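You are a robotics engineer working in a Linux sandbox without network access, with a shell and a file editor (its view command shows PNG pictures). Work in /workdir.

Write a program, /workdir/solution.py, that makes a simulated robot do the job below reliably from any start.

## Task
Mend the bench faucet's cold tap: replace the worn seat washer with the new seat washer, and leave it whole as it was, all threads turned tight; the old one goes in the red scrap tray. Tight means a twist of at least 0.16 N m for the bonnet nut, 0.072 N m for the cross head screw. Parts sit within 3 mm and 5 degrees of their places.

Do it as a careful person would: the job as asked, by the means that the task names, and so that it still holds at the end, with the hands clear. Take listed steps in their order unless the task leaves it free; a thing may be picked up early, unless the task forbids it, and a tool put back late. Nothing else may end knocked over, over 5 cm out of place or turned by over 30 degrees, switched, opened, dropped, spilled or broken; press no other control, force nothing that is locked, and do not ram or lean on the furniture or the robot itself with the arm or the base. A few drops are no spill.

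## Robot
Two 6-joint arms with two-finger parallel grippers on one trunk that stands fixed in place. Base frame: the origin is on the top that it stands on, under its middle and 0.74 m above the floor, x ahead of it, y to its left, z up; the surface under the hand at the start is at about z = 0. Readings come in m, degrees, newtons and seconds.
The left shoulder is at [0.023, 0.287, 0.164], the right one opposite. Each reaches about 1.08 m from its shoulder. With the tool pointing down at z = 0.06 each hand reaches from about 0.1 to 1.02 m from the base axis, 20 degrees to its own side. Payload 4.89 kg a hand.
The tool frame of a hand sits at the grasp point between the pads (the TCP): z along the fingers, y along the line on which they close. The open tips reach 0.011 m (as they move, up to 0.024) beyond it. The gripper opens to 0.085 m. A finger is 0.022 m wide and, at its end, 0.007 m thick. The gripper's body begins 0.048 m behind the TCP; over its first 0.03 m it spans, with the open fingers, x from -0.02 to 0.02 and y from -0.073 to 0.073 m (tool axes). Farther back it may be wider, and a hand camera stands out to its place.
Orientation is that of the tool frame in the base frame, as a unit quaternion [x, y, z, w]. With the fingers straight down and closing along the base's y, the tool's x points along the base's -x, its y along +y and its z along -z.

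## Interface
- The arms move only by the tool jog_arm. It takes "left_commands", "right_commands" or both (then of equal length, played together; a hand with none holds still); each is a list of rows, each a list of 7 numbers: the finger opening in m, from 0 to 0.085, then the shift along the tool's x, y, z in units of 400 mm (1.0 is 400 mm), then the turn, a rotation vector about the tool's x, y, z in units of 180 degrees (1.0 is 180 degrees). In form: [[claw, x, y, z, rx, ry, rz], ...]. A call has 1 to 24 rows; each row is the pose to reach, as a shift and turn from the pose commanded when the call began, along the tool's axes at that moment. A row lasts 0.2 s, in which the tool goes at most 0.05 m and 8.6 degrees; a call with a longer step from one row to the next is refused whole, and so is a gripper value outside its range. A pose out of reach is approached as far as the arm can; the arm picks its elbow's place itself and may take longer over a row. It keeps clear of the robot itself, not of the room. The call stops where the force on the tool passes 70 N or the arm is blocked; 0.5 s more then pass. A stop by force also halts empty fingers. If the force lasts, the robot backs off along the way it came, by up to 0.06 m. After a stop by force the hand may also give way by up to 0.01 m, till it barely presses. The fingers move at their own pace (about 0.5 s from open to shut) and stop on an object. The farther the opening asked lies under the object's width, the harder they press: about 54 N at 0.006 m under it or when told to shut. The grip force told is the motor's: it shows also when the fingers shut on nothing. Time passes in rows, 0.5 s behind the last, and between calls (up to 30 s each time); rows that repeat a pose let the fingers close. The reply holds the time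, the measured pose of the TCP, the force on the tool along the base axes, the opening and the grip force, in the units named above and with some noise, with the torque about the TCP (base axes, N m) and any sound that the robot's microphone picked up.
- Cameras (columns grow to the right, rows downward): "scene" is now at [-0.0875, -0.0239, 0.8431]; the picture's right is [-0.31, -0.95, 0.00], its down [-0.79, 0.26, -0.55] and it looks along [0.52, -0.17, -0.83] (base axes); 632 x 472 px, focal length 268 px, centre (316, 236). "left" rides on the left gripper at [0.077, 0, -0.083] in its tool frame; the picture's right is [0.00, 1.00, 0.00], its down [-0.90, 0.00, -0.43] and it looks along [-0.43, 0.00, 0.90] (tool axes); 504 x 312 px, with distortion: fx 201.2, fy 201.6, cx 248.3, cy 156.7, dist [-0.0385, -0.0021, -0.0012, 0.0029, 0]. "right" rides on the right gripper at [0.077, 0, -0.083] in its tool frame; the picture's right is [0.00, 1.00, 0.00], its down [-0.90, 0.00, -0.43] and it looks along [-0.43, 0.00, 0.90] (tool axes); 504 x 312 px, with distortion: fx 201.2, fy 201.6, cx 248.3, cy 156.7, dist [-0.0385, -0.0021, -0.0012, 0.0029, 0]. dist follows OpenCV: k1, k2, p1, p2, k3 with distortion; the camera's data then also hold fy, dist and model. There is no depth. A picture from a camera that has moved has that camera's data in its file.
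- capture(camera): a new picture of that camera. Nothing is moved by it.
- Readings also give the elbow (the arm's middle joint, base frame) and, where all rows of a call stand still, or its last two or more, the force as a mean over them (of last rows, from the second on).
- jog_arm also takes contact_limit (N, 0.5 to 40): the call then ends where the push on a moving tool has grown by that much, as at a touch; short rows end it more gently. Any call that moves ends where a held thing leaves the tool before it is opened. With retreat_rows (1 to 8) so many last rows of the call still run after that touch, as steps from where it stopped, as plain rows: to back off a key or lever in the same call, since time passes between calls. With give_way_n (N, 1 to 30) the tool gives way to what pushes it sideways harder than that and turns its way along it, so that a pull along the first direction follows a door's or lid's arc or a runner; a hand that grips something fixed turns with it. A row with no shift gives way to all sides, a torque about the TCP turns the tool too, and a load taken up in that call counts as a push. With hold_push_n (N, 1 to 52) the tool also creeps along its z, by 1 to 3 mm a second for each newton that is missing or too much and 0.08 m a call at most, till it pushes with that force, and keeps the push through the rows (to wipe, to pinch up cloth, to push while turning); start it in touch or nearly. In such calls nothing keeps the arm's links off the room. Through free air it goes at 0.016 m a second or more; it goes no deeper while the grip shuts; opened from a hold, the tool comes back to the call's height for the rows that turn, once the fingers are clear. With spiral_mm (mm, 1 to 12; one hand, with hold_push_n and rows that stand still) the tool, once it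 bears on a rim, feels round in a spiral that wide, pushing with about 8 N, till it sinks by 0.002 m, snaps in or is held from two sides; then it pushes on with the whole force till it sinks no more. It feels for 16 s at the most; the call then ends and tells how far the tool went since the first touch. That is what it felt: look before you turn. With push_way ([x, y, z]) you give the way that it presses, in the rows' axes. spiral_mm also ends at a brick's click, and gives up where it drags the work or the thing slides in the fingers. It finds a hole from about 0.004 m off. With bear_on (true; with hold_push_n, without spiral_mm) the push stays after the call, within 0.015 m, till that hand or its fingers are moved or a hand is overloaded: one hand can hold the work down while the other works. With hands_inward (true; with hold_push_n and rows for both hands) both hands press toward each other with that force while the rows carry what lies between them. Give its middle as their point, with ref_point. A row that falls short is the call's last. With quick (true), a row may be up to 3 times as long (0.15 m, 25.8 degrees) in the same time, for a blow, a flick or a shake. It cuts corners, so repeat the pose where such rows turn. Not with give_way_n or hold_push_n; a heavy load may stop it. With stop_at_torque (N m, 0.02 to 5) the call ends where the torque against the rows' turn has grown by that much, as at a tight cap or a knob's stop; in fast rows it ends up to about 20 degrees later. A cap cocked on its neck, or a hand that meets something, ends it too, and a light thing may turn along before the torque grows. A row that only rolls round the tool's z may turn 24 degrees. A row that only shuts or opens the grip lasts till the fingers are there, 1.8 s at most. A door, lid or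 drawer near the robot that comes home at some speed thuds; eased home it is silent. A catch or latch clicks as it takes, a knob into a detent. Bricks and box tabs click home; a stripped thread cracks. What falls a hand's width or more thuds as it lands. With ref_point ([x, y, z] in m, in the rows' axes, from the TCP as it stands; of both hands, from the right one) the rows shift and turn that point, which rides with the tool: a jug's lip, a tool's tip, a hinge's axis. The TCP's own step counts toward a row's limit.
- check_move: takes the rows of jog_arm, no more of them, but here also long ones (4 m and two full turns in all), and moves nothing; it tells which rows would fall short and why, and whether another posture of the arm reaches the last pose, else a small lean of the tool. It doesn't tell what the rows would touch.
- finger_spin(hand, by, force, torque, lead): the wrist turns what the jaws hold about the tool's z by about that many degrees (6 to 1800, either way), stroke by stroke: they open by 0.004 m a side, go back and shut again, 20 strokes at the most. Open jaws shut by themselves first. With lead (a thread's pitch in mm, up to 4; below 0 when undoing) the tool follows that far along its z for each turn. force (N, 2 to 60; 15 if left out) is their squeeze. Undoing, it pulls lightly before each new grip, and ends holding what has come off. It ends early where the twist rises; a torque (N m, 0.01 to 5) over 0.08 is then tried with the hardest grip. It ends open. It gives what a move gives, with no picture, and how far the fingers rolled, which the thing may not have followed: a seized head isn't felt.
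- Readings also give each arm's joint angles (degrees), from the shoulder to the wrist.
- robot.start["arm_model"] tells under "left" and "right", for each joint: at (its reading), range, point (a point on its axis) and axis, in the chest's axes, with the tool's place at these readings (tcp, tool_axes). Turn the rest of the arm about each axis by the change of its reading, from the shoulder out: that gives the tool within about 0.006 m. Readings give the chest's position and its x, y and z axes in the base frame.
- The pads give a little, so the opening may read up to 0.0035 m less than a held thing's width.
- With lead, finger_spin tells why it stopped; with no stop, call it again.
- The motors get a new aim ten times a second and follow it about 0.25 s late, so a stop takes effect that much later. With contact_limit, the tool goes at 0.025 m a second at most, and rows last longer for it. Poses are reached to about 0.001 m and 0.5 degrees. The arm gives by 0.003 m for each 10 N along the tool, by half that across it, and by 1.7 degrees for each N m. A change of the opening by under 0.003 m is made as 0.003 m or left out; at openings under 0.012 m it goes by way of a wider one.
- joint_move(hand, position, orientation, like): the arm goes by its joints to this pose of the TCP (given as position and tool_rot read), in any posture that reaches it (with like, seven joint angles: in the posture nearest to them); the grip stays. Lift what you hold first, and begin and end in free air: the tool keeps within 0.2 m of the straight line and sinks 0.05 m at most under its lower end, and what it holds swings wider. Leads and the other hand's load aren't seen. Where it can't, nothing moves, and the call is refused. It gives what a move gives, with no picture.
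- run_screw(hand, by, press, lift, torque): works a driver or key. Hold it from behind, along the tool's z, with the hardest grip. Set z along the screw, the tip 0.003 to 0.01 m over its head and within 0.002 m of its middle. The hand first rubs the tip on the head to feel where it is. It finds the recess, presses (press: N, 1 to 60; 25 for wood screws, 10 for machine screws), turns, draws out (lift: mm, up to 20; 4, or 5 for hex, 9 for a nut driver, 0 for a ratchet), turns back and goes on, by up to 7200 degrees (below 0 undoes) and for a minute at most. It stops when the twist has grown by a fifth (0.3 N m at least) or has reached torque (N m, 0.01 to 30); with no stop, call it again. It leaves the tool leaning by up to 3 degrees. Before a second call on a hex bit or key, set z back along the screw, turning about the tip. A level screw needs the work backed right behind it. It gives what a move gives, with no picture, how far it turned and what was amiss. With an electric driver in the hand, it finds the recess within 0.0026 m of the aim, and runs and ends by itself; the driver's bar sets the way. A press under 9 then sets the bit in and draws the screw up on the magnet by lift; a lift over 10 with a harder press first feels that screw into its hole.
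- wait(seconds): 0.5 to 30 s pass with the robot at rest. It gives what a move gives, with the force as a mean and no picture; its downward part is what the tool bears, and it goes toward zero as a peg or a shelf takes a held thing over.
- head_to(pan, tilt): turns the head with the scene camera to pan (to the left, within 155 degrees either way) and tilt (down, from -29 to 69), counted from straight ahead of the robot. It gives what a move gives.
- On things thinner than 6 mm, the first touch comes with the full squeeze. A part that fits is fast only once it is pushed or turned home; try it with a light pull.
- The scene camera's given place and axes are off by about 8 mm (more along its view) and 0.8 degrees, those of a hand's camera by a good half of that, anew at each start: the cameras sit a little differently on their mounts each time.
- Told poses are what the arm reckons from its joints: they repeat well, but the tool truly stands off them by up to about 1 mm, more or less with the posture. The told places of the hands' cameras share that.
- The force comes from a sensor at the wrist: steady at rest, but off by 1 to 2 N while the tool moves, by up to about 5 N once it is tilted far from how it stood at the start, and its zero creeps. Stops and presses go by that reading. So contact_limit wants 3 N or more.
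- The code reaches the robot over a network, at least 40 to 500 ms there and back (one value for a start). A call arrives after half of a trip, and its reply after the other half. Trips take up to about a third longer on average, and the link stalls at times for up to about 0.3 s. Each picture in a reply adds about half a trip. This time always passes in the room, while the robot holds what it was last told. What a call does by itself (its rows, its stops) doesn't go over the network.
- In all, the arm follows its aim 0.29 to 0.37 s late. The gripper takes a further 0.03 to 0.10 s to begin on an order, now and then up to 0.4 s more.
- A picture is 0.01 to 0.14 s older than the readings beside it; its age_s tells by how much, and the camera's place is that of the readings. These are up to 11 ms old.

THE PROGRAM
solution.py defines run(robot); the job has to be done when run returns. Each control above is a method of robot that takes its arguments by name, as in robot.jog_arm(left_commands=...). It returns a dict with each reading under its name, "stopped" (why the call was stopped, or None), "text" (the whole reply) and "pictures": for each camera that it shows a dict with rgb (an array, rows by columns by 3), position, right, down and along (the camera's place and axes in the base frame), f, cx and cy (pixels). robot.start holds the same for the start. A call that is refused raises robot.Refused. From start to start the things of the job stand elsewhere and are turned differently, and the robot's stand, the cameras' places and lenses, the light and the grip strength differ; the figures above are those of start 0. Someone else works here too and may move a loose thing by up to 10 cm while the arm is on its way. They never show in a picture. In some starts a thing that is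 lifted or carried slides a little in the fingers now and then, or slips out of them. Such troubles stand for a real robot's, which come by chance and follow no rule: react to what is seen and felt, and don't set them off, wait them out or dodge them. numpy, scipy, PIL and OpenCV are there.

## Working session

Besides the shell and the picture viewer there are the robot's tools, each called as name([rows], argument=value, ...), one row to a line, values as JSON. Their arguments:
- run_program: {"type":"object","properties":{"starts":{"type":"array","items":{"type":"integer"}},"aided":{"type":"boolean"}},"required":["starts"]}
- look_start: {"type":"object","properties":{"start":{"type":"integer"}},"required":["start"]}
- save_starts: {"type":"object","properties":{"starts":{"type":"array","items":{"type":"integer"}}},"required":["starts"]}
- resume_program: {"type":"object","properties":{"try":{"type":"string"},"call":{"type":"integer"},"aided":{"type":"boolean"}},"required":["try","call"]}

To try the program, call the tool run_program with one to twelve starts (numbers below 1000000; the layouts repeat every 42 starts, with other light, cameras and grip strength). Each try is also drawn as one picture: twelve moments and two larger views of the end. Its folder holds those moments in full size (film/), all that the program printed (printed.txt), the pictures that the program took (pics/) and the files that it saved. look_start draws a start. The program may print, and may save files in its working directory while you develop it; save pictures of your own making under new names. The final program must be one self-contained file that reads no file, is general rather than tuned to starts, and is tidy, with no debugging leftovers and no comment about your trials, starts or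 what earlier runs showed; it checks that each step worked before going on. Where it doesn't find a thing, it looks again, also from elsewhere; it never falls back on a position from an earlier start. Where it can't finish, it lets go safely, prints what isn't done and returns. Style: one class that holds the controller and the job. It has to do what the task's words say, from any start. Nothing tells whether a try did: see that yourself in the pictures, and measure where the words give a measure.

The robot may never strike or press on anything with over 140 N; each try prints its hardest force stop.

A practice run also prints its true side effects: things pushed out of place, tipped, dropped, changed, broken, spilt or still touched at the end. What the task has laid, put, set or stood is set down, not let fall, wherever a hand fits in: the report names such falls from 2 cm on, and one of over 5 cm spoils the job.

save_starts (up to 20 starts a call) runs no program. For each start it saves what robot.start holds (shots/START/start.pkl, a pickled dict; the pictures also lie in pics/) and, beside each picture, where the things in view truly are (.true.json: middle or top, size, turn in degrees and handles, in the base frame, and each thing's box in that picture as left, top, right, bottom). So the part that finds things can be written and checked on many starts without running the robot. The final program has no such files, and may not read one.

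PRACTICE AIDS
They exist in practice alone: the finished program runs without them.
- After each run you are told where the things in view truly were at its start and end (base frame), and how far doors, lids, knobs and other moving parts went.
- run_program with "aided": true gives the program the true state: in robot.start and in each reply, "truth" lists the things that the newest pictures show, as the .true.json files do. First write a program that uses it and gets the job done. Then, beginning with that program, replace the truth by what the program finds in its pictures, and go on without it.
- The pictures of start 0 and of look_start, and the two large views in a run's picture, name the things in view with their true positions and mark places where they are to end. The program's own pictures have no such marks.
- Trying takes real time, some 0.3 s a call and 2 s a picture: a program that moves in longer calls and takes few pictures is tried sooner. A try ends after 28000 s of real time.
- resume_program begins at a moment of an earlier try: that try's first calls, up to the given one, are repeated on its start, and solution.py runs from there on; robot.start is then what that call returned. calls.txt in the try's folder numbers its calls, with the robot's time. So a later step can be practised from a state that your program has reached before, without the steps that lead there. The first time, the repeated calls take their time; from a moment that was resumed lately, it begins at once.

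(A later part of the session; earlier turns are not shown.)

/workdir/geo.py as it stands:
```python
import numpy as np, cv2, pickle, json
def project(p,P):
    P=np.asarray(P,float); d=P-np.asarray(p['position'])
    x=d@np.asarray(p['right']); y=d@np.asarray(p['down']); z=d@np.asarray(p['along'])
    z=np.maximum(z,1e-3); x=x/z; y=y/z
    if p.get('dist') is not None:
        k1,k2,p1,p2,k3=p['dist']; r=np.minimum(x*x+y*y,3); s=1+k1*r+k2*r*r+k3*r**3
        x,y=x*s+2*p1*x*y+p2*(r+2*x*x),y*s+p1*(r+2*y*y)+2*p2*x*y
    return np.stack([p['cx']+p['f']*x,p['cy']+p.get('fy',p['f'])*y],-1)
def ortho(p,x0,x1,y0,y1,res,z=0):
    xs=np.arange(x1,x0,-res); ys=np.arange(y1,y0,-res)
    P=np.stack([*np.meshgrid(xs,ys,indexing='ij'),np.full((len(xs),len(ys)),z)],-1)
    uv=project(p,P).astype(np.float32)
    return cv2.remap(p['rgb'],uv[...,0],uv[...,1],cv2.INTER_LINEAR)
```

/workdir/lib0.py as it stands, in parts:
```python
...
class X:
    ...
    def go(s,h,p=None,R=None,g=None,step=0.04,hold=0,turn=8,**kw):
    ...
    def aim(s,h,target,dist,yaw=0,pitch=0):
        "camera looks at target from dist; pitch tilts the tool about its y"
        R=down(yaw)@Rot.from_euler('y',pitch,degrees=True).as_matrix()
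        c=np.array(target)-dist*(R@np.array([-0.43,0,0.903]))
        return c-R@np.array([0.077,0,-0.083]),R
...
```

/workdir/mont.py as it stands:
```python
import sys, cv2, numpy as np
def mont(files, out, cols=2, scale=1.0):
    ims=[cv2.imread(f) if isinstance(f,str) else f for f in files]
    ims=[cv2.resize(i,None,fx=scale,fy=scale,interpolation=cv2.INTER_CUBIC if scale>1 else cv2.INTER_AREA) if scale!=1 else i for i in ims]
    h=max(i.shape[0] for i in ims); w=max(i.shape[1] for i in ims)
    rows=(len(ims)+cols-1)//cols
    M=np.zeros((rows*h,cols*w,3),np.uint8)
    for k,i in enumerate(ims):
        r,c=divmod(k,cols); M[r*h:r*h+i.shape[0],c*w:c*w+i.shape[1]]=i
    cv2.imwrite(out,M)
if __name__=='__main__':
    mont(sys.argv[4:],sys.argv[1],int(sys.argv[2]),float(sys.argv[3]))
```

```bash
cd /workdir && for k in 005 008 017 022; do echo == $k; grep -v -E "bench|driver|tray|extra|^$" runs/${k}_start4/printed.txt | sed -e 's/stop None//' | cut -c1-190 | head -26; done | head -110; python - <<E
import cv2
from mont import mont
ims=[cv2.imread(f) for f in ['runs/005_start4/x_top0.png','runs/005_start4/x_top1.png','runs/005_start4/x_r1.png','runs/008_start4/x_r0.png']]
mont(ims,'v/a.png',2,1.4)
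E
```

```text
== 005
 t 4.9 p [0.3085, -0.111, 0.1788] q [-0.64, 0.641, 0.3, 0.299] F [1.3, -1.6, 0.8] T [0.09, 0.09, 0.12] gap 0.0852 gf 0.0 
[-2.5, -26.8, 0.0, 148.1, 118.2, 39.9, -93.9]
     new seat washer [0.24, 0.387, 0.015] [0.014, 0.014, 0.011] 81.0 0 [0.009, 0.02] 
     fluted cold handle [0.308, -0.04, 0.116] [0.04, 0.04, 0.048] -114.0 0 [0.092, 0.14] 
     blue button cap [0.308, -0.04, 0.144] [0.022, 0.022, 0.014] -114.0 0 [0.137, 0.15] 
     bonnet nut [0.308, -0.04, 0.099] [0.028, 0.032, 0.026] -114.0 0 [0.086, 0.113] 
touch 0.085 0.0110 t 11.7 p [0.4402, 0.15, 0.0169] q [0.0, 1.0, 0.0, -0.001] F [0.1, 0.1, 0.0] T [-0.02, 0.0, 0.01] gap 0.0852 gf 0.3 stop stopped in row 9 (left hand): the force on the tool
 t 12.8 p [0.4402, 0.15, 0.0169] q [0.0, 1.0, 0.001, -0.001] F [0.0, 0.8, 0.4] T [-0.12, -0.01, 0.0] gap 0.0852 gf 0.3 
touch 0.04 0.0226 t 17.1 p [0.439, 0.1499, 0.0225] q [0.0, 1.0, 0.0, 0.0] F [0.4, -0.5, 1.0] T [0.04, 0.07, 0.03] gap 0.0403 gf 0.2 stop stopped in row 6 (left hand): the force on the tool c
 t 18.2 p [0.4391, 0.15, 0.0225] q [0.0, 1.0, -0.001, 0.0] F [-0.1, -0.1, 0.5] T [0.01, 0.02, 0.05] gap 0.0403 gf 0.0 
touch 0.022 0.0242 t 22.2 p [0.4397, 0.1502, 0.024] q [0.0, 1.0, 0.0, 0.0] F [-0.1, -0.4, 0.6] T [0.05, 0.0, 0.02] gap 0.0223 gf 0.2 stop stopped in row 5 (left hand): the force on the tool 
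 t 23.3 p [0.4398, 0.1502, 0.024] q [0.0, 1.0, -0.001, 0.0] F [0.2, -0.1, 0.4] T [-0.01, 0.04, 0.02] gap 0.0223 gf 0.1 
touch 0.008 0.0245 t 27.2 p [0.4405, 0.1502, 0.0241] q [0.0, 1.0, 0.0, 0.0] F [0.0, 0.2, 0.7] T [-0.04, -0.02, 0.01] gap 0.0084 gf 0.0 stop stopped in row 5 (left hand): the force on the too
 t 28.3 p [0.4405, 0.1502, 0.0241] q [0.0, 1.0, -0.001, 0.0] F [0.2, 0.4, 0.0] T [-0.06, 0.03, 0.02] gap 0.0089 gf 0.0 
 t 34.6 p [0.3074, -0.04, 0.1658] q [0.0, 1.0, 0.0, 0.0] F [0.1, -0.8, 0.4] T [0.1, 0.0, 0.01] gap 0.0408 gf 0.2 
grip t 36.5 p [0.3075, -0.0396, 0.166] q [0.0, 1.0, 0.001, 0.0] F [0.1, 2.3, 0.6] T [0.07, -0.03, 0.01] gap 0.0221 gf 20.0 
pull t 37.8 p [0.3078, -0.0398, 0.1667] q [-0.001, 1.0, 0.002, 0.0] F [-0.7, 3.3, -0.9] T [0.13, -0.01, 0.01] gap 0.0221 gf 19.6 
pull t 38.9 p [0.3079, -0.0402, 0.1699] q [0.0, 1.0, -0.001, 0.0] F [0.0, -0.4, -0.6] T [0.05, 0.0, 0.0] gap 0.0221 gf 19.8 
pull t 40.0 p [0.3077, -0.04, 0.1719] q [0.0, 1.0, -0.001, 0.0] F [0.2, -0.6, -0.7] T [0.08, 0.03, 0.01] gap 0.0221 gf 19.4 
pull t 41.0 p [0.308, -0.04, 0.174] q [0.0, 1.0, 0.0, 0.0] F [-0.1, -0.2, -0.4] T [0.01, 0.0, 0.0] gap 0.0221 gf 19.5 
pull t 42.1 p [0.3079, -0.04, 0.1758] q [0.0, 1.0, 0.0, 0.0] F [-0.1, -0.4, -0.8] T [0.04, -0.01, 0.0] gap 0.0221 gf 20.0 
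pull t 43.2 p [0.308, -0.0398, 0.1779] q [0.0, 1.0, 0.0, 0.0] F [-0.1, -0.1, -0.8] T [0.0, 0.0, 0.0] gap 0.0221 gf 19.9 
pull t 44.3 p [0.3077, -0.0399, 0.1798] q [0.0, 1.0, -0.001, 0.0] F [-0.5, -0.6, -0.2] T [0.07, -0.06, 0.0] gap 0.0221 gf 19.8 
pull t 45.3 p [0.3077, -0.0398, 0.1818] q [0.0, 1.0, -0.001, 0.0] F [0.2, 0.1, -1.0] T [-0.03, 0.02, 0.0] gap 0.0221 gf 19.9 
     fluted cold handle [0.308, -0.04, 0.116] [0.04, 0.04, 0.048] -114.0 0 [0.092, 0.14] 
     blue button cap [0.308, -0.041, 0.16] [0.022, 0.022, 0.014] -114.0 0 [0.153, 0.167] 
== 008
 t 435.2 p [0.3773, 0.3571, 0.1241] q [0.175, 0.985, -0.002, 0.001] F [0.0, 0.4, 0.5] T [-0.09, 0.04, 0.02] gap 0.0259 gf 39.0 stop stopped in row 11 (left hand): the force on the tool chang
 t 443.2 p [0.3077, -0.0405, 0.131] q [-0.543, 0.84, 0.001, -0.001] F [-0.1, 0.2, -0.9] T [-0.04, -0.01, 0.02] gap 0.06 gf 0.1 
grip t 445.0 p [0.3074, -0.0404, 0.1309] q [-0.543, 0.84, 0.001, -0.001] F [-0.3, 0.2, -0.6] T [-0.05, -0.07, 0.02] gap 0.0396 gf 38.7 
     fluted cold handle [0.308, -0.04, 0.116] [0.04, 0.04, 0.048] -114.0 0 [0.092, 0.141] 
     cross head screw [0.308, -0.04, 0.138] [0.009, 0.009, 0.015] 118.0 0 [0.131, 0.146] 
pull t 446.2 p [0.3076, -0.0402, 0.1328] q [-0.543, 0.84, 0.001, -0.001] F [0.0, -0.1, -1.2] T [-0.01, 0.0, 0.01] gap 0.0396 gf 39.2 
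pull t 447.3 p [0.3075, -0.0404, 0.1355] q [-0.543, 0.84, 0.001, -0.001] F [-0.1, 0.1, -1.7] T [-0.03, -0.01, 0.0] gap 0.0396 gf 38.7 
pull t 448.4 p [0.3074, -0.0404, 0.137] q [-0.543, 0.84, 0.001, -0.001] F [-0.3, -0.2, -1.9] T [0.01, -0.04, 0.0] gap 0.0396 gf 38.8 
pull t 449.5 p [0.3075, -0.0404, 0.1388] q [-0.543, 0.84, 0.001, -0.001] F [-0.1, -0.1, -1.9] T [0.0, 0.0, 0.0] gap 0.0396 gf 39.0 
pull t 450.5 p [0.3078, -0.0404, 0.1416] q [-0.543, 0.84, 0.001, -0.001] F [-0.5, 0.2, -2.1] T [-0.05, -0.06, 0.01] gap 0.0396 gf 39.3 
pull t 451.6 p [0.3074, -0.0404, 0.1433] q [-0.543, 0.84, 0.001, -0.001] F [-0.1, 0.5, -1.9] T [-0.1, 0.0, 0.02] gap 0.0396 gf 38.8 
     fluted cold handle [0.308, -0.04, 0.129] [0.04, 0.04, 0.048] -114.0 0 [0.104, 0.153] 
     bonnet nut [0.308, -0.04, 0.099] [0.028, 0.032, 0.026] -114.0 0 [0.086, 0.113] 
     cross head screw [0.308, -0.04, 0.146] [0.009, 0.009, 0.015] 118.0 0 [0.138, 0.153] 
     fluted cold handle [0.308, -0.04, 0.175] [0.04, 0.04, 0.048] -114.0 0 [0.15, 0.199] 
     cold stem cartridge [0.308, -0.04, 0.114] [0.021, 0.021, 0.041] -114.0 0 [0.093, 0.134] 
     bonnet nut [0.308, -0.04, 0.099] [0.028, 0.032, 0.026] -114.0 0 [0.086, 0.113] 
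     cross head screw [0.308, -0.04, 0.192] [0.009, 0.009, 0.015] 118.0 0 [0.184, 0.199] 
down t 460.6 p [0.4398, 0.2194, 0.0391] q [-0.001, 1.0, -0.001, 0.0] F [0.0, -0.3, -0.9] T [0.02, 0.01, 0.01] gap 0.0396 gf 38.8 stop stopped in row 5 (left hand): the force on the tool chan
     fluted cold handle [0.442, 0.219, 0.024] [0.04, 0.04, 0.048] -179.0 0 [0.0, 0.049] 
     cross head screw [0.441, 0.219, 0.042] [0.009, 0.009, 0.015] 52.0 0 [0.034, 0.049] 
     cold stem cartridge [0.308, -0.04, 0.114] [0.021, 0.021, 0.041] -114.0 0 [0.093, 0.134] 
     bonnet nut [0.308, -0.04, 0.099] [0.028, 0.032, 0.026] -114.0 0 [0.086, 0.113] 
== 017
grip t 938.2 [0.3071, -0.0391, 0.1187] yaw 105.9 F [-0.9, -1.1, -0.5] T [0.04, 0.14, -0.02] 0.0281  
pull t 939.5 [0.307, -0.0391, 0.1187] yaw 105.9 F [1.3, -1.1, -6.9] T [0.05, 0.15, -0.01] 0.0281  
pull t 940.7 [0.307, -0.0391, 0.1187] yaw 106.0 F [1.3, -1.0, -13.5] T [0.01, 0.06, 0.01] 0.0281  
pull t 942.0 [0.307, -0.0391, 0.1187] yaw 106.0 F [1.8, -1.2, -20.3] T [-0.01, 0.11, 0.01] 0.0281  
pull t 943.3 [0.307, -0.0391, 0.1187] yaw 106.0 F [2.0, -1.9, -27.0] T [0.05, 0.09, 0.02] 0.0281  
pull t 944.5 [0.3072, -0.0386, 0.1198] yaw 105.9 F [2.0, 1.2, -31.0] T [-0.04, 0.19, -0.02] 0.0281  
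pull t 945.8 [0.307, -0.0384, 0.1208] yaw 105.9 F [2.5, 3.9, -33.2] T [-0.03, 0.15, -0.03] 0.0281  
pull t 947.1 [0.3071, -0.0379, 0.1225] yaw 106.0 F [1.6, 4.1, -32.8] T [-0.08, 0.14, -0.02] 0.0281  
     bonnet nut [0.307, -0.039, 0.103] [0.028, 0.032, 0.026] 16.0 1 [0.089, 0.116] 
     faucet parts board [0.313, 0.366, 0.03] [0.24, 0.3, 0.059] -80.0 0 [0.0, 0.059] 
turn t 949.8 [0.3062, -0.0408, 0.1193] yaw 97.6 F [-6.5, -1.0, -8.4] T [-0.06, 0.21, 0.89] 0.0293  
turn t 951.1 [0.3062, -0.0414, 0.1196] yaw 87.1 F [-8.0, -2.8, -7.3] T [0.01, 0.23, 0.73] 0.0312  
turn t 952.3 [0.306, -0.0412, 0.1198] yaw 76.7 F [-6.2, -1.3, -5.0] T [0.01, 0.4, 0.47] 0.0319  
turn t 953.6 [0.3058, -0.0408, 0.1205] yaw 66.0 F [-9.9, 0.2, -4.6] T [0.01, 0.28, 0.24] 0.0319  
turn t 954.9 [0.3056, -0.0402, 0.1205] yaw 55.7 F [-6.0, 2.7, -4.7] T [0.16, 0.25, 0.0] 0.0307  
turn t 956.2 [0.3055, -0.0402, 0.1207] yaw 45.3 F [-9.9, 3.2, -1.5] T [0.27, 0.24, -0.28] 0.0283  
turn t 957.4 [0.3058, -0.0398, 0.1207] yaw 37.4 F [-8.2, 4.9, -2.1] T [0.16, 0.44, 0.89] 0.0295  
turn t 958.7 [0.3069, -0.0393, 0.1209] yaw 27.1 F [-4.8, 5.8, -2.6] T [0.18, 0.19, 0.68] 0.0312  
turn t 960.0 [0.3077, -0.0392, 0.1211] yaw 16.6 F [-4.4, 5.5, -2.8] T [0.23, 0.16, 0.46] 0.0319  
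turn t 961.2 [0.3083, -0.0395, 0.1211] yaw 6.5 F [-0.7, 5.7, -3.1] T [0.15, 0.2, 0.23] 0.0319  
turn t 962.5 [0.3081, -0.0398, 0.1213] yaw -4.2 F [-1.1, 5.0, -4.0] T [0.23, 0.02, -0.03] 0.0307  
turn t 963.8 [0.3084, -0.0401, 0.1217] yaw -14.7 F [2.3, -2.7, 1.6] T [0.14, 0.03, -0.25] 0.0283  
turn t 965.0 [0.3082, -0.0403, 0.1214] yaw -22.4 F [1.1, -3.3, 1.3] T [0.04, 0.12, 0.88] 0.0293  
turn t 966.3 [0.3078, -0.0406, 0.1209] yaw -33.0 F [-0.8, -3.2, 1.6] T [-0.01, 0.12, 0.69] 0.0312  
turn t 967.6 [0.3071, -0.0404, 0.1207] yaw -43.6 F [-0.9, -3.2, 2.5] T [0.13, 0.06, 0.43] 0.0324  
turn t 968.9 [0.3068, -0.0403, 0.1205] yaw -54.1 F [-1.6, -3.3, 0.3] T [0.07, 0.06, 0.27] 0.0319  
== 022
stand t 1130.3 [0.3777, 0.3577, 0.1241] yaw -20.3 F [0.4, -0.4, 0.3] T [0.04, 0.04, 0.01] 0.0259 stopped in row 6 ( 
     fluted cold handle [0.308, -0.04, 0.116] [0.04, 0.04, 0.048] -114.0 0 [0.092, 0.14] 
     blue button cap [0.441, 0.149, 0.007] [0.022, 0.022, 0.014] -114.0 0 [0.0, 0.014] 
     bonnet nut [0.307, -0.04, 0.099] [0.028, 0.032, 0.026] 16.0 0 [0.086, 0.113] 
     cross head screw [0.307, -0.04, 0.133] [0.009, 0.009, 0.015] 134.0 0 [0.126, 0.141] 
     worn seat washer [0.48, 0.11, 0.006] [0.014, 0.014, 0.011] -180.0 0 [0.0, 0.011] 
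     faucet parts board [0.314, 0.367, 0.03] [0.24, 0.3, 0.059] -80.0 0 [0.0, 0.059] 
     blue button cap [0.441, 0.149, 0.007] [0.022, 0.022, 0.014] -114.0 0 [0.0, 0.014] 
grip t 1145.1 [0.4405, 0.1489, 0.0295] yaw 0.0 F [0.9, 0.0, -0.2] T [-0.01, 0.13, 0.01] 0.0221  
     blue button cap [0.441, 0.149, 0.178] [0.022, 0.022, 0.014] -114.0 0 [0.171, 0.184] 
     blue button cap [0.307, -0.04, 0.162] [0.022, 0.022, 0.014] -48.0 1 [0.155, 0.169] 
touch t 1155.0 [0.3075, -0.0394, 0.1684] yaw 65.8 F [1.0, 0.4, -0.6] T [0.0, 0.09, 0.02] 0.0221 stopped in row 7 ( 
     blue button cap [0.307, -0.04, 0.146] [0.022, 0.022, 0.014] -48.0 0 [0.139, 0.153] 
push t 1156.4 [0.3076, -0.0393, 0.1681] yaw 65.8 F [0.9, 1.1, 1.3] T [0.04, 0.05, 0.03] 0.0221  
push t 1157.7 [0.3072, -0.0389, 0.1672] yaw 65.8 F [4.0, 0.3, 0.2] T [0.09, 0.08, 0.03] 0.0221  
push t 1158.9 [0.3073, -0.0387, 0.1662] yaw 65.8 F [1.7, 0.0, -0.6] T [0.02, 0.13, 0.02] 0.0221  
push t 1160.2 [0.3073, -0.0387, 0.1662] yaw 65.8 F [1.1, 0.3, 2.0] T [0.03, 0.14, 0.02] 0.0221  
push t 1161.5 [0.3073, -0.0387, 0.1662] yaw 65.8 F [0.7, 0.8, 4.4] T [0.05, 0.15, 0.03] 0.0221  
push t 1162.8 [0.3073, -0.0388, 0.1661] yaw 65.8 F [-0.2, 1.3, 7.2] T [0.05, 0.11, 0.01] 0.0221  
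push t 1164.0 [0.3073, -0.0388, 0.1661] yaw 65.8 F [-0.4, 2.0, 9.3] T [0.06, 0.17, 0.03] 0.0221  
push t 1165.3 [0.3073, -0.0388, 0.1661] yaw 65.8 F [-0.7, 2.4, 11.9] T [0.08, 0.19, 0.02] 0.0221  
     blue button cap [0.307, -0.04, 0.144] [0.022, 0.022, 0.014] -48.0 0 [0.137, 0.15] 
back t 1166.5 [0.3073, -0.0388, 0.1662] yaw 65.8 F [0.6, 0.2, 0.2] T [-0.02, 0.1, 0.03] 0.0221  
pull t 1167.8 [0.3074, -0.0388, 0.1673] yaw 65.8 F [0.7, 0.0, -0.7] T [0.0, 0.11, 0.01] 0.0221  
pull t 1169.0 [0.3075, -0.0388, 0.1681] yaw 65.8 F [1.0, 0.1, -0.4] T [-0.02, 0.13, 0.01] 0.0221  
pull t 1170.3 [0.3074, -0.0389, 0.1689] yaw 65.8 F [0.8, -0.1, -1.0] T [0.01, 0.12, 0.02] 0.0221  
```

View /workdir/v/a.png

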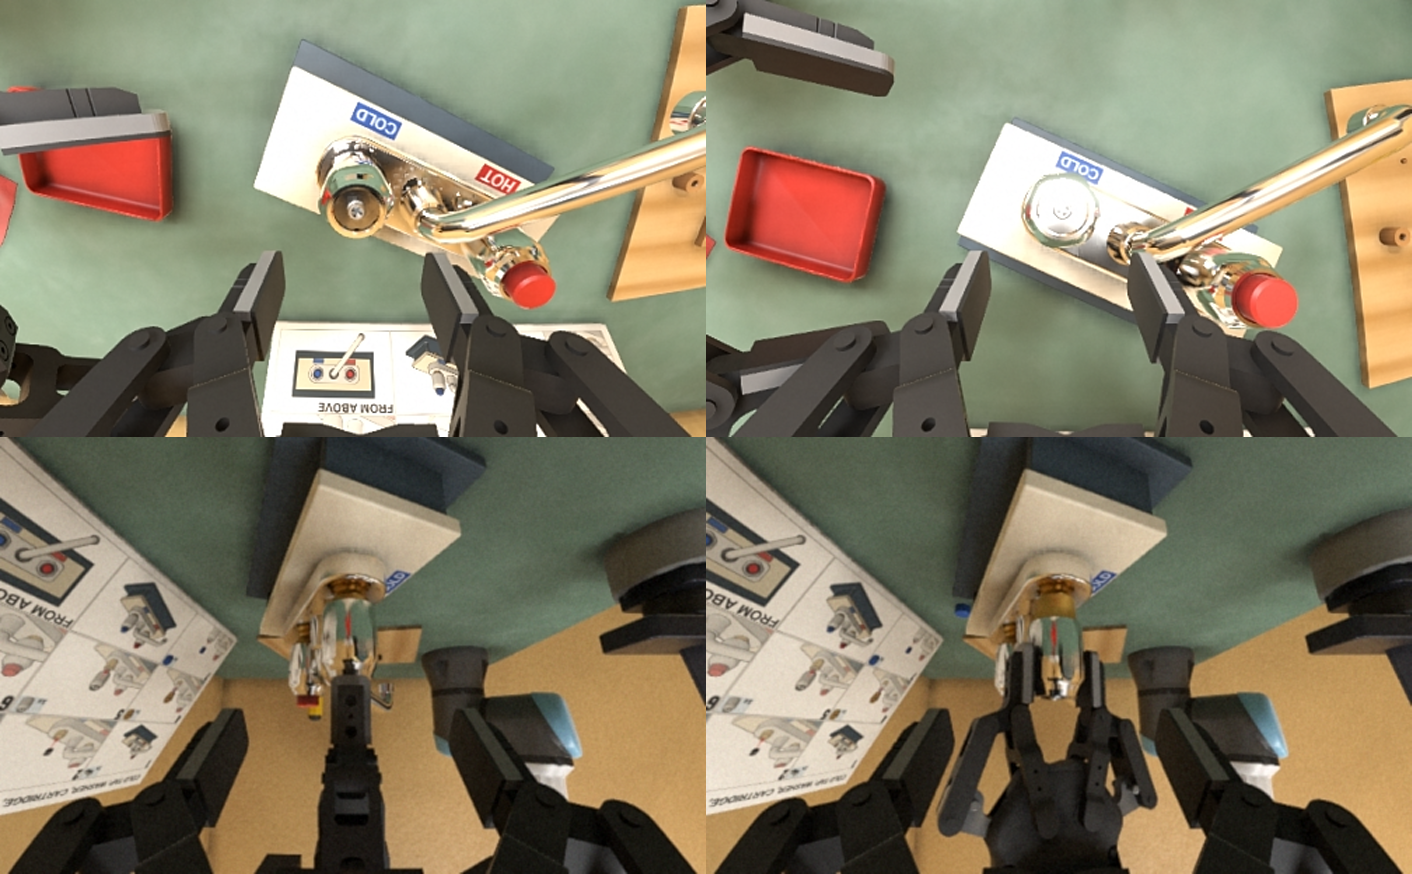

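```bash
cd /workdir && python - <<E
import pickle,numpy as np
from geo import project
from scipy.optimize import least_squares
L=pickle.load(open('layouts.pkl','rb'))
l=L[0]
pl=pickle.load(open(l['dir']+'/x_overL.pkl','rb'))['pictures']['left']; pr=pickle.load(open(l['dir']+'/x_overR.pkl','rb'))['pictures']['right']
r=least_squares(lambda P:np.r_[project(pl,P)-[175,32],project(pr,P)-[471,33]],[.2,.1,.15])
a=np.radians(l['bench faucet']['yaw']); d=r.x[:2]-l['blue button cap']['centre'][:2]
print(r.x,r.fun,'a',d@[np.cos(a),np.sin(a)],'b',d@[-np.sin(a),np.cos(a)])
E
ls runs/027_start*/ | head -30; ls runs/027_start41/pics; cat runs/027_start41/pics/*left*.json | head -c 900; cat runs/027_start41/calls.txt
```

```text
[0.15618443 0.12825263 0.13541263] [-0.04147039 -1.95873829 -0.16098593  2.0707118 ] a -0.14774771973470255 b -0.1153758966698477
runs/027_start36/:
calls.txt
film
film.png
pics
printed.txt
solution.py
x_overL.pkl
x_overL.png
x_overR.pkl
x_overR.png
x_overS.pkl
x_overS.png
x_truth.pkl

runs/027_start37/:
calls.txt
film
film.png
pics
printed.txt
solution.py
x_overL.pkl
x_overL.png
x_overR.pkl
x_overR.png
x_overS.pkl
x_overS.png
x_truth.pkl

000_left.json
000_left.png
000_right.json
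000_right.png
000_scene.json
000_scene.png
003_left.json
003_left.png
004_right.json
004_right.png
005_scene.json
005_scene.png
{"position": [0.3965, -0.0283, 0.4806], "right": [-0.0006, 1.0, 0.0006], "down": [0.9029, 0.0003, 0.4298], "along": [0.4298, 0.0008, -0.9029], "f": 201.2, "cx": 248.3, "cy": 156.7, "fy": 201.6, "dist": [-0.0385, -0.0021, -0.0012, 0.0029, 0], "model": "radial", "age_s": 0.036}{"position": [0.2815, 0.2493, 0.4968], "right": [-0.001, 1.0, -0.0016], "down": [0.9723, 0.0014, 0.2338], "along": [0.2338, -0.0013, -0.9723], "f": 201.2, "cx": 248.3, "cy": 156.7, "fy": 201.6, "dist": [-0.0385, -0.0021, -0.0012, 0.0029, 0], "model": "radial", "age_s": 0.046}1 2.2 s jog_arm
2 4.8 s jog_arm
3 4.8 s capture
4 4.9 s capture
5 5.0 s capture
```

```bash
cd /workdir && cat > core.py <<'E'
"""Replaces the seat washer of the bench faucet's cold tap.

A pose is (x, y, z, yaw, lean): the TCP in the base frame in metres, then the turn about the
vertical and the lean about the closing line in degrees. At yaw 0 and lean 0 the fingers point
down and close along y; a positive lean tips the hand so that its camera is on top.
"""
from collections import namedtuple

import cv2
import numpy as np
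from scipy import ndimage
from scipy.optimize import least_squares
from scipy.spatial import cKDTree
from scipy.spatial.transform import Rotation

UP = np.array([0.0, 0.0, 1.0])
SIDE = {"left": 1, "right": -1}
OPEN = 0.085
FINGER_REACH = 0.0245
FINGER_HALF_WIDTH = 0.011
GIVE = 1 / 2700  # metres that the arm yields along the tool for each newton
WRIST_RANGE = 163
MARGIN = 0.025  # least distance of the arm from the room

# Balls (x, y, z, radius) that cover the wrist, the gripper's body and its camera, in tool axes.
HAND_BALLS = [(0, 0, z, 0.04) for z in (-0.262, -0.22, -0.18, -0.14, -0.1)] + [
    (0, 0.045, -0.065, 0.02), (0, -0.045, -0.065, 0.02), (0.077, 0, -0.09, 0.022)]
LOOKOUT = {"left": (0.34, 0.25, 0.40, 0, 12), "right": (0.34, -0.25, 0.40, 0, 12)}
REST = {"left": (0.49, 0.287, 0.78, 0, -60), "right": (0.40, -0.72, 0.40, -45, 0)}

# width: across the grip; foot: height of its underside when fitted; hang: TCP over its underside;
# grip: opening asked to hold it; push: most force that it may take to go home.
Part = namedtuple("Part", "name width foot hang grip push")
CAP = Part("blue cap", 0.022, 0.137, 0.029, 0.015, 40)
HANDLE = Part("handle", 0.040, 0.092, 0.039, 0.0, 30)
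NUT = Part("bonnet nut", 0.028, 0.086, 0.0325, 0.0, 0)
CARTRIDGE = Part("cartridge", 0.021, 0.093, 0.0275, 0.0, 48)
WORN_WASHER = Part("worn washer", 0.014, 0.090, 0.0285, 0.007, 0)
NEW_WASHER = Part("new washer", 0.014, 0.090, 0.0285, 0.007, 16)
DRIVER = Part("screwdriver", 0.027, 0.017, 0.107, 0.0, 0)

CAP_HEIGHT = 0.145
TAP_SPACING = 0.102
FAUCET_TOP = 0.155
BOARD_TOP = 0.009
STAND_TOP = 0.059
DRIVER_MIDDLE = 0.105
TRAY_SIZE = (0.10, 0.14)
TRAY_RIM = 0.022
SCREW_TIGHT = 0.138  # height of the driver's tip in the tight screw
SCREW_TRAVEL = 0.005
SCREW_PITCH = 0.0008
SCREW_TWIST = 0.18
NUT_PITCH = 0.0015
NUT_TWIST = 0.38

Blob = namedtuple("Blob", "centre short long angle fill outline")


def unit(degrees):
    """Level unit vectors of these headings."""
    angle = np.radians(degrees)
    return np.stack([np.cos(angle), np.sin(angle), 0 * angle], -1)


def frame(pose):
    """Tool axes (as columns) of a pose or of an array of poses."""
    pose = np.asarray(pose, float)
    lean = np.radians(pose[..., 4:5])
    y = unit(pose[..., 3] + 90)
    z = -np.sin(lean) * unit(pose[..., 3]) - np.cos(lean) * UP
    return np.stack([np.cross(y, z), y, z], -1)


def pose_at(place, height, yaw, lean=0.0):
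    return np.array([place[0], place[1], height, yaw, lean], float)


def shifted(pose, up=0.0, turn=0.0, back=0.0):
    """The pose raised, turned about the vertical, or drawn back along the fingers."""
    return pose + [*(up * UP - back * frame(pose)[:, 2]), turn, 0]


def distance(a, b):
    """Level distance between places."""
    return np.linalg.norm(np.asarray(a)[..., :2] - np.asarray(b)[..., :2], axis=-1)


class FaucetMender:
    """Controller and job: one hand works at a time while the other rests out of its way."""

    def __init__(self, robot):
        self.robot = robot
        self.readings = robot.start
        chest = np.array(robot.start["chest position"])
        self.base = {h: chest + robot.start["arm_model"][h]["point"][0] for h in SIDE}
        self.hand = self.worker = "left"
        self.gap = {hand: OPEN for hand in SIDE}
        self.pose = self.aim = self.held = None
        self.tint, self.camera_error = {}, {}
        self.tap = self.tap_yaw = self.tray = self.washer = self.driver = self.driver_yaw = None
        self.wall = self.free = self.room = None
        self.axis_touches = []
        self.parked, self.fitted_yaw = {}, {}
        self.tip = np.array([0.0, 0.0, DRIVER.hang])
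        self.todo = [
            ("survey the bench", "survey", ()),
            ("lay the new washer ready", "lay_washer_ready", ()),
            ("find the cold tap's axis", "find_axis", ()),
            ("take off the cap", "take_off", (CAP,)),
            ("undo the screw and take off the handle", "take_off_handle", ()),
            ("take off the bonnet nut", "take_off_nut", ()),
            ("pull the cartridge", "take_off", (CARTRIDGE,)),
            ("put the worn washer in the scrap tray", "scrap_worn_washer", ()),
            ("fit the new washer", "refit", (NEW_WASHER,)),
            ("fit the cartridge", "refit", (CARTRIDGE,)),
            ("fit and tighten the bonnet nut", "refit_nut", ()),
            ("fit the handle", "refit", (HANDLE,)),
            ("tighten the screw", "tighten_screw", ()),
            ("fit the cap", "refit", (CAP,)),
            ("clear the hand", "clear_hand", ()),
        ]

    # ------------------------------------------------------------------ moving

    def reading(self, name, hand=None):
        return np.array(self.readings[f"{hand or self.hand}_{name}"], float)

    def measured_axes(self, hand=None):
        return Rotation.from_quat(self.reading("tool_rot", hand)).as_matrix()

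    def measured_pose(self, hand=None):
        """The pose as read, its yaw counted on in the way that the wrist is wound."""
        hand = hand or self.hand
        axes, joints = self.measured_axes(hand), self.reading("joint angles", hand)
        yaw = np.degrees(np.arctan2(-axes[0, 1], axes[1, 1]))
        wound = SIDE[hand] * (joints[-1] - joints[0])
        lean = np.degrees(np.arctan2(-axes[:, 2] @ unit(yaw), -axes[2, 2]))
        return np.array([*self.reading("position", hand), wound + (yaw - wound + 180) % 360 - 180, lean])

    def resync(self):
        """Takes the measured pose for the commanded one; true while nothing presses on the tool."""
        self.pose = self.measured_pose()
        self.aim = (self.pose[:3], self.measured_axes())

    def rows_to(self, poses):
        place, axes = self.aim
        shifts = (poses[:, :3] - place) @ axes / 0.4
        turns = Rotation.from_matrix(axes.T @ frame(poses)).as_rotvec() / np.pi
        return np.column_stack([np.full(len(poses), self.gap[self.hand]), shifts, turns])

    def jog(self, rows, **options):
        """Plays rows on the working hand. False if one of the stops asked for ended them."""
        commands = {self.hand + "_commands": np.asarray(rows, float).tolist()}
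        self.readings = self.robot.jog_arm(**commands, **options)
        stop = self.readings["stopped"]
        if stop:
            self.resync()
        if self.held and not self.grips(self.held):
            part, self.held = self.held, None
            raise RuntimeError(f"the {part.name} has left the fingers")
        if stop and not {"contact_limit", "stop_at_torque"} & set(options):
            raise RuntimeError(f"the {self.hand} arm was stopped: {stop}")
        return not stop

    def follow(self, target, step=0.04, **options):
        """Goes straight from the commanded pose to the target. False if a touch ended it."""
        change = target - self.pose
        count = int(max(np.linalg.norm(change[:3]) / step, np.hypot(*change[3:]) / 8)) + 1
        path = self.pose + change * np.r_[np.arange(1, count + 1) / count, 1][:, None]
        for poses in np.array_split(path, (len(path) + 20) // 21):
            if not self.jog(self.rows_to(poses), **options):
                return False
            self.pose, self.aim = poses[-1], (poses[-1, :3], frame(poses[-1]))
        return True

    def move(self, target, **options):
        """A straight move from free air, checked for arrival. False if a touch ended it."""
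        self.resync()
        if not self.follow(target, **options):
            return False
        if np.linalg.norm(self.reading("position") - target[:3]) > 0.006:
            raise RuntimeError(f"the {self.hand} arm fell short of its aim")
        return True

    def settle(self, target):
        """Moves in free air until the measured place is the target."""
        for _ in range(3):
            self.move(target)
            if np.linalg.norm(self.reading("position") - target[:3]) < 0.00035:
                break

    def feel(self, target, force=4):
        """Goes slowly toward the target until something is touched. True if it got there."""
        self.resync()
        return self.follow(target, step=0.004, contact_limit=force)

    def roll(self, turn, up=0.0, pivot=None, **options):
        """Turns the upright hand about the vertical through its TCP, or through pivot (tool axes)."""
        share = np.arange(1, int(abs(turn) / 23) + 2.0)
        share = np.r_[share / len(share), 1, 1]
        rows = np.zeros((len(share), 7))
        rows[:, 0], rows[:, 3], rows[:, 6] = self.gap[self.hand], -up / 0.4 * share, -turn / 180 * share
        if pivot is None:
            pivot = np.zeros(3)
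        else:
            options["ref_point"] = pivot.tolist()
        if not self.jog(rows, **options):
            return False
        place, axes = self.aim
        turned = axes @ Rotation.from_euler("z", -turn, degrees=True).as_matrix()
        self.aim = (place + (axes - turned) @ pivot - up * axes[:, 2], turned)
        self.pose = np.array([*self.aim[0], self.pose[3] + turn, self.pose[4]])
        return True

    def turn_to(self, yaw):
        if abs(yaw - self.pose[3]) > 1:
            self.roll(yaw - self.pose[3])

    def set_fingers(self, gap):
        self.gap[self.hand] = gap
        self.jog([[gap, 0, 0, 0, 0, 0, 0]] * 4)

    def grips(self, part):
        gap = self.reading("finger_gap")
        return part.width - 0.006 < gap < part.width + 0.006 and gap > part.grip + 0.0012

    def open_for(self, part):
        self.held = None
        self.set_fingers(part.width + 0.015)

    def close_on(self, part):
        self.set_fingers(part.grip)
        self.held = part if self.grips(part) else None
        return self.held is not None

    # ---------------------------------------------------------------- planning

    def heading(self, hand, wrist):
        """Direction of the arm's upright plane for this place of the wrist."""
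        out = np.asarray(wrist)[..., :2] - self.base[hand][:2]
        aside = np.arcsin(np.minimum(1, 0.1333 / np.linalg.norm(out, axis=-1)))
        return np.degrees(np.arctan2(out[..., 1], out[..., 0]) + SIDE[hand] * aside)

    def yaws_at(self, place, yaw, period, near=None):
        """The yaws like this one that the wrist allows at a place, those nearest to near first."""
        middle = self.heading(self.hand, place)
        yaws = middle - WRIST_RANGE + (yaw - middle + WRIST_RANGE) % period + np.arange(0, 360, period)
        yaws = yaws[yaws <= middle + WRIST_RANGE]
        return sorted(yaws, key=lambda y: abs(y - (middle if near is None else near)))

    def arm_balls(self, hand, poses):
        """Centres and radii of balls that cover the arm, and how far it is from its own limits."""
        base, axes = self.base[hand], frame(poses)
        wrist = poses[:, :3] - 0.242 * axes[..., 2]
        heading = self.heading(hand, wrist)
        ahead, inward = unit(heading), unit(heading - 90 * SIDE[hand])
        link = np.cross(axes[..., 2], unit(heading + 90))
        link /= np.linalg.norm(link, axis=1, keepdims=True)
        forearm_end = wrist - 0.0997 * link - 0.1333 * inward
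        out, rise = np.sum((forearm_end - base) * ahead, 1), forearm_end[:, 2] - base[2]
        span = np.hypot(out, rise)
        slope = np.arctan2(rise, out) + np.arccos(np.clip((span ** 2 + 0.0268) / (0.85 * span), -1, 1))
        elbow = base + 0.425 * (np.cos(slope)[:, None] * ahead + np.sin(slope)[:, None] * UP)
        upper = [(base + (elbow - base) * k + 0.15 * inward, 0.06) for k in np.linspace(0, 1, 7)]
        lower = [(elbow + k * inward, 0.055) for k in (0.027, 0.087)]
        lower += [(elbow + (forearm_end - elbow) * k, 0.042) for k in np.linspace(0.15, 1, 6)]
        lower += [(forearm_end + k * inward, 0.04) for k in (-0.013, 0.06, 0.13)]
        tool = [(poses[:, :3] + axes @ ball[:3], ball[3]) for ball in HAND_BALLS]
        centres = np.stack([ball[0] for ball in upper + lower + tool], 1)
        radii = np.array([ball[1] for ball in upper + lower + tool])
        few, last = len(upper), len(tool)
        apart = np.linalg.norm(centres[:, :few, None] - centres[:, None, -last:], axis=-1)
        limits = [(apart - radii[:few, None] - radii[-last:]).min((1, 2)) - 0.02,
                  (distance(centres[:, -last:], base) - radii[-last:]).min(1) - 0.085,
                  0.815 - span, span - 0.12, distance(wrist, base) - 0.135,
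                  (WRIST_RANGE + 1 - abs(poses[:, 3] - heading)) * 0.05]
        return centres, radii, np.min(limits, 0)

    def clearance(self, hand, poses):
        """How far the arm stays from the room, the other arm and its own limits in each pose."""
        centres, radii, own = self.arm_balls(hand, np.atleast_2d(poses))
        other = "left" if hand == "right" else "right"
        idle, idle_radii, _ = self.arm_balls(other, np.array([REST[other]], float))
        gaps = [self.room.query(centres, distance_upper_bound=0.2)[0], centres[..., 2],
                self.wall - centres[..., 1], distance(centres, (0, 0)) - 0.06,
                (np.linalg.norm(centres[:, :, None] - idle[0], axis=-1) - idle_radii).min(-1)]
        return np.minimum(own, (np.min(gaps, 0) - radii).min(1))

    def route(self, hand, start, goal):
        """Corners of an up, across and down route, and its clearance."""
        level = FAUCET_TOP + 0.03 + (self.held.hang if self.held else FINGER_REACH)
        above = [shifted(pose, up=max(0, level - pose[2])) for pose in (start, goal)]
        detours = [[]] + [[pose_at(LOOKOUT[hand][:2] + np.array(shift), level + 0.02, (start[3] + goal[3]) / 2)]
                          for shift in ((0.02, 0), (0.02, -0.2 * SIDE[hand]))]
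        routes = []
        for detour in detours:
            corners = [start, above[0], *detour, above[1], goal]
            poses = np.concatenate([np.linspace(a, b, 9)[1:] for a, b in zip(corners, corners[1:])])
            routes.append((self.clearance(hand, poses).min(), corners[1:]))
            if routes[-1][0] > MARGIN:
                break
        return max(routes, key=lambda route: route[0])

    def travel(self, goal):
        """Goes to a pose in free air over the top of everything on the bench."""
        self.resync()
        if distance(goal, self.pose) > 0.015 or abs(goal[4] - self.pose[4]) > 2:
            clearance, corners = self.route(self.hand, self.pose, goal)
            if clearance < 0.008:
                raise RuntimeError(f"the {self.hand} arm has no clear way")
            for corner in corners[:-1]:
                if np.abs(corner - self.pose).max() > 0.002 and np.abs(corner - goal).max() > 0:
                    self.move(corner)
        elif abs(goal[4]) < 1:
            self.turn_to(goal[3])
        self.move(goal)

    def use(self, hand):
        """Makes this the working hand, after putting the other to rest."""
        if hand != self.hand:
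            self.travel(np.array(LOOKOUT[self.hand], float))
            self.move(np.array(REST[self.hand], float))
            self.hand = hand
            self.move(np.array(LOOKOUT[hand], float))
        if hand not in self.camera_error:
            self.calibrate_camera()

    def roomy(self, place):
        """Whether the worker can stand upright over this place on the bench at any yaw."""
        middle = self.heading(self.worker, place)
        poses = [pose_at(place, z, middle + turn) for z in (0.028, 0.12, 0.22) for turn in range(-150, 151, 50)]
        return self.clearance(self.worker, poses).min() > MARGIN

    def free_spots(self):
        """Empty places on the mat where the worker has room, those nearest to the tap first."""
        taken = [pose for pose in self.parked.values()] + [self.washer.centre] * (self.washer is not None)
        for spot in self.free[np.argsort(distance(self.free, self.tap))]:
            if all(distance(spot, place) > 0.07 for place in taken) and self.roomy(spot):
                yield spot

    # ------------------------------------------------------------------ seeing

    def snap(self):
        """A picture from the working hand, with colour layers that are zero on the bench's mat."""
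        picture = dict(self.robot.capture(camera=self.hand)["pictures"][self.hand])
        logs = np.log(cv2.GaussianBlur(picture["rgb"].astype(np.float32), (0, 0), 0.7) + 4)
        layers = np.dstack([logs[..., 0] - logs[..., 1], logs[..., 2] - logs[..., 1], logs.mean(2)])
        if self.hand not in self.tint:
            green = (layers[..., 0] < -0.05) & (layers[..., 1] < -0.03)
            self.tint[self.hand] = np.median(layers[green], 0)
        picture["layers"] = layers - self.tint[self.hand]
        picture["error"] = self.camera_error.get(self.hand, np.zeros(6))
        return picture

    @staticmethod
    def camera(picture):
        """Place and axes (as rows) of a picture's camera, corrected for how it sits on its mount."""
        axes = np.array([picture["right"], picture["down"], picture["along"]])
        error = picture["error"]
        return picture["position"] + error[:3] @ axes, Rotation.from_rotvec(error[3:]).as_matrix() @ axes

    def project(self, picture, places):
        """Pixels (column, row) of places in the base frame."""
        eye, axes = self.camera(picture)
        seen = (places - eye) @ axes.T
        x, y = np.moveaxis(seen[..., :2] / np.maximum(seen[..., 2:], 1e-3), -1, 0)
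        k1, k2, p1, p2, k3 = picture["dist"]
        r2 = np.minimum(x * x + y * y, 3)
        scale = 1 + r2 * (k1 + r2 * (k2 + r2 * k3))
        return np.stack([picture["cx"] + picture["f"] * (x * scale + 2 * p1 * x * y + p2 * (r2 + 2 * x * x)),
                         picture["cy"] + picture["fy"] * (y * scale + p1 * (r2 + 2 * y * y) + 2 * p2 * x * y)], -1)

    def plan_view(self, picture, centre, height, half, cell):
        """The picture redrawn from above on a level plane: the cells' places and masks by colour."""
        xs, ys = (c + np.arange(-h, h, cell) for c, h in zip(centre, np.broadcast_to(half, 2)))
        places = np.stack(np.broadcast_arrays(xs[:, None], ys, height), -1)
        pixels = self.project(picture, places).astype(np.float32)
        layers = cv2.remap(picture["layers"], pixels, None, cv2.INTER_LINEAR, borderValue=(np.nan,) * 3)
        red, blue, light = np.moveaxis(layers, -1, 0)
        return {"places": places, "cell": cell, "light": np.nan_to_num(light, nan=-3.0),
                "seen": np.isfinite(light),
                "mat": (abs(red) < 0.12) & (abs(blue) < 0.14) & (light > -0.9),
                "wood": (red > 0.25) & (red < 0.7) & (blue < -0.12) & (blue > -0.7),
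                "blue": blue - red > 0.5,
                "red": (red > 0.65) & (blue > -0.3),
                "yellow": (blue < -0.85) & (red < 0.8)}

    @staticmethod
    def blobs(view, mask, least):
        """The mask's patches that are at least so wide, measured in metres."""
        found, cell, corner = [], view["cell"], view["places"][0, 0]
        for contour in cv2.findContours(mask.astype(np.uint8), cv2.RETR_EXTERNAL, cv2.CHAIN_APPROX_SIMPLE)[0]:
            outline = np.ascontiguousarray(contour[:, :, ::-1])
            _, (first, second), angle = cv2.minAreaRect(outline)
            if min(first, second) * cell >= least:
                moments = cv2.moments(cv2.convexHull(outline))
                centre = corner + np.array([moments["m10"], moments["m01"], 0]) * cell / moments["m00"]
                found.append(Blob(centre, (min(first, second) + 1) * cell, (max(first, second) + 1) * cell,
                                  angle + 90 * (second > first), cv2.contourArea(outline) / (first * second), contour))
        return found

    def cap_blobs(self, view, colour):
        return [blob for blob in self.blobs(view, view[colour], 0.016)
                if blob.short < 0.029 and blob.long < 0.04 and blob.fill > 0.6]

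    def find_caps(self, picture):
        """The blue and the red cap, known by their size and their distance from each other."""
        view = self.plan_view(picture, (0.33, 0), CAP_HEIGHT, (0.25, 0.55), 0.001)
        pairs = [(blue.centre, red.centre) for blue in self.cap_blobs(view, "blue")
                 for red in self.cap_blobs(view, "red") if abs(distance(blue.centre, red.centre) - TAP_SPACING) < 0.01]
        return min(pairs, key=lambda pair: abs(distance(*pair) - TAP_SPACING), default=None)

    def find_driver(self, picture, near=(0.33, 0), half=(0.3, 0.75), cell=0.0015):
        """Middle of the driver's yellow handle."""
        view = self.plan_view(picture, near, DRIVER_MIDDLE, half, cell)
        blobs = [blob for blob in self.blobs(view, view["yellow"], 0.012) if blob.short < 0.045 and blob.long < 0.13]
        return max(blobs, key=lambda blob: blob.short * blob.long).centre if blobs else None

    def find_tray(self, picture):
        view = self.plan_view(picture, (0.33, 0), TRAY_RIM, (0.33, 0.8), 0.002)
        misfit = lambda blob: max(abs(blob.short - TRAY_SIZE[0]), abs(blob.long - TRAY_SIZE[1]))
        return min((blob for blob in self.blobs(view, view["red"], 0.07) if misfit(blob) < 0.025 and blob.fill > 0.85),
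                   key=misfit, default=None)

    def dark_spots(self, view, size):
        """Dark patches about so wide that lie on the mat or on wood: each with its share of wood around."""
        cells = lambda metres: cv2.getStructuringElement(cv2.MORPH_RECT, (2 * int(metres / view["cell"] / 2) + 1,) * 2)
        shade = cv2.morphologyEx(view["light"], cv2.MORPH_BLACKHAT, cells(2 * size))
        spots = []
        for blob in self.blobs(view, shade > 0.45, 0.5 * size):
            if blob.short > 1.5 * size or blob.long > 2.2 * size:
                continue
            patch = cv2.fillConvexPoly(np.zeros(shade.shape, np.uint8), cv2.convexHull(blob.outline), 1)
            ring = cv2.dilate(patch, cells(size)) > cv2.dilate(patch, cells(0.4 * size))
            wood, mat = view["wood"][ring].mean(), view["mat"][ring].mean()
            if wood + mat > 0.7:
                spots.append((np.percentile(shade[patch > 0], 80), blob, wood / (wood + mat)))
        return [spot[1:] for spot in sorted(spots, key=lambda spot: -spot[0])]

    def find_washer(self, picture, near=(0.3, 0), half=(0.3, 0.8), cell=0.001):
        """The black washer: its middle, and as outline the points of the board that stand over it."""
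        view = self.plan_view(picture, near, 0.01, half, cell)
        eye = self.camera(picture)[0]
        for blob, wood in self.dark_spots(view, NEW_WASHER.width):
            if blob.short > 0.0095:
                on_board = wood > 0.5
                height = 0.006 + BOARD_TOP * on_board
                centre = eye + (blob.centre - eye) * (height - eye[2]) / (0.01 - eye[2])
                board = view["places"][ndimage.binary_opening(view["wood"], iterations=2)]
                board = board[distance(board, centre) < (0 if on_board else 0.045)]
                return blob._replace(centre=centre, outline=board[::3] - centre)
        return None

    def find_stand_hole(self, near):
        view = self.plan_view(self.snap(), near, STAND_TOP, 0.03, 0.0003)
        holes = [blob.centre for blob, wood in self.dark_spots(view, 0.007) if wood > 0.8]
        return min(holes, key=lambda hole: distance(hole, near), default=None)

    def search(self, find, what):
        """Looks from one lookout after another until find sees the thing."""
        for shift in ((0, 0), (-0.04, -0.2), (0.06, -0.05), (0.02, -0.4), (-0.06, 0)):
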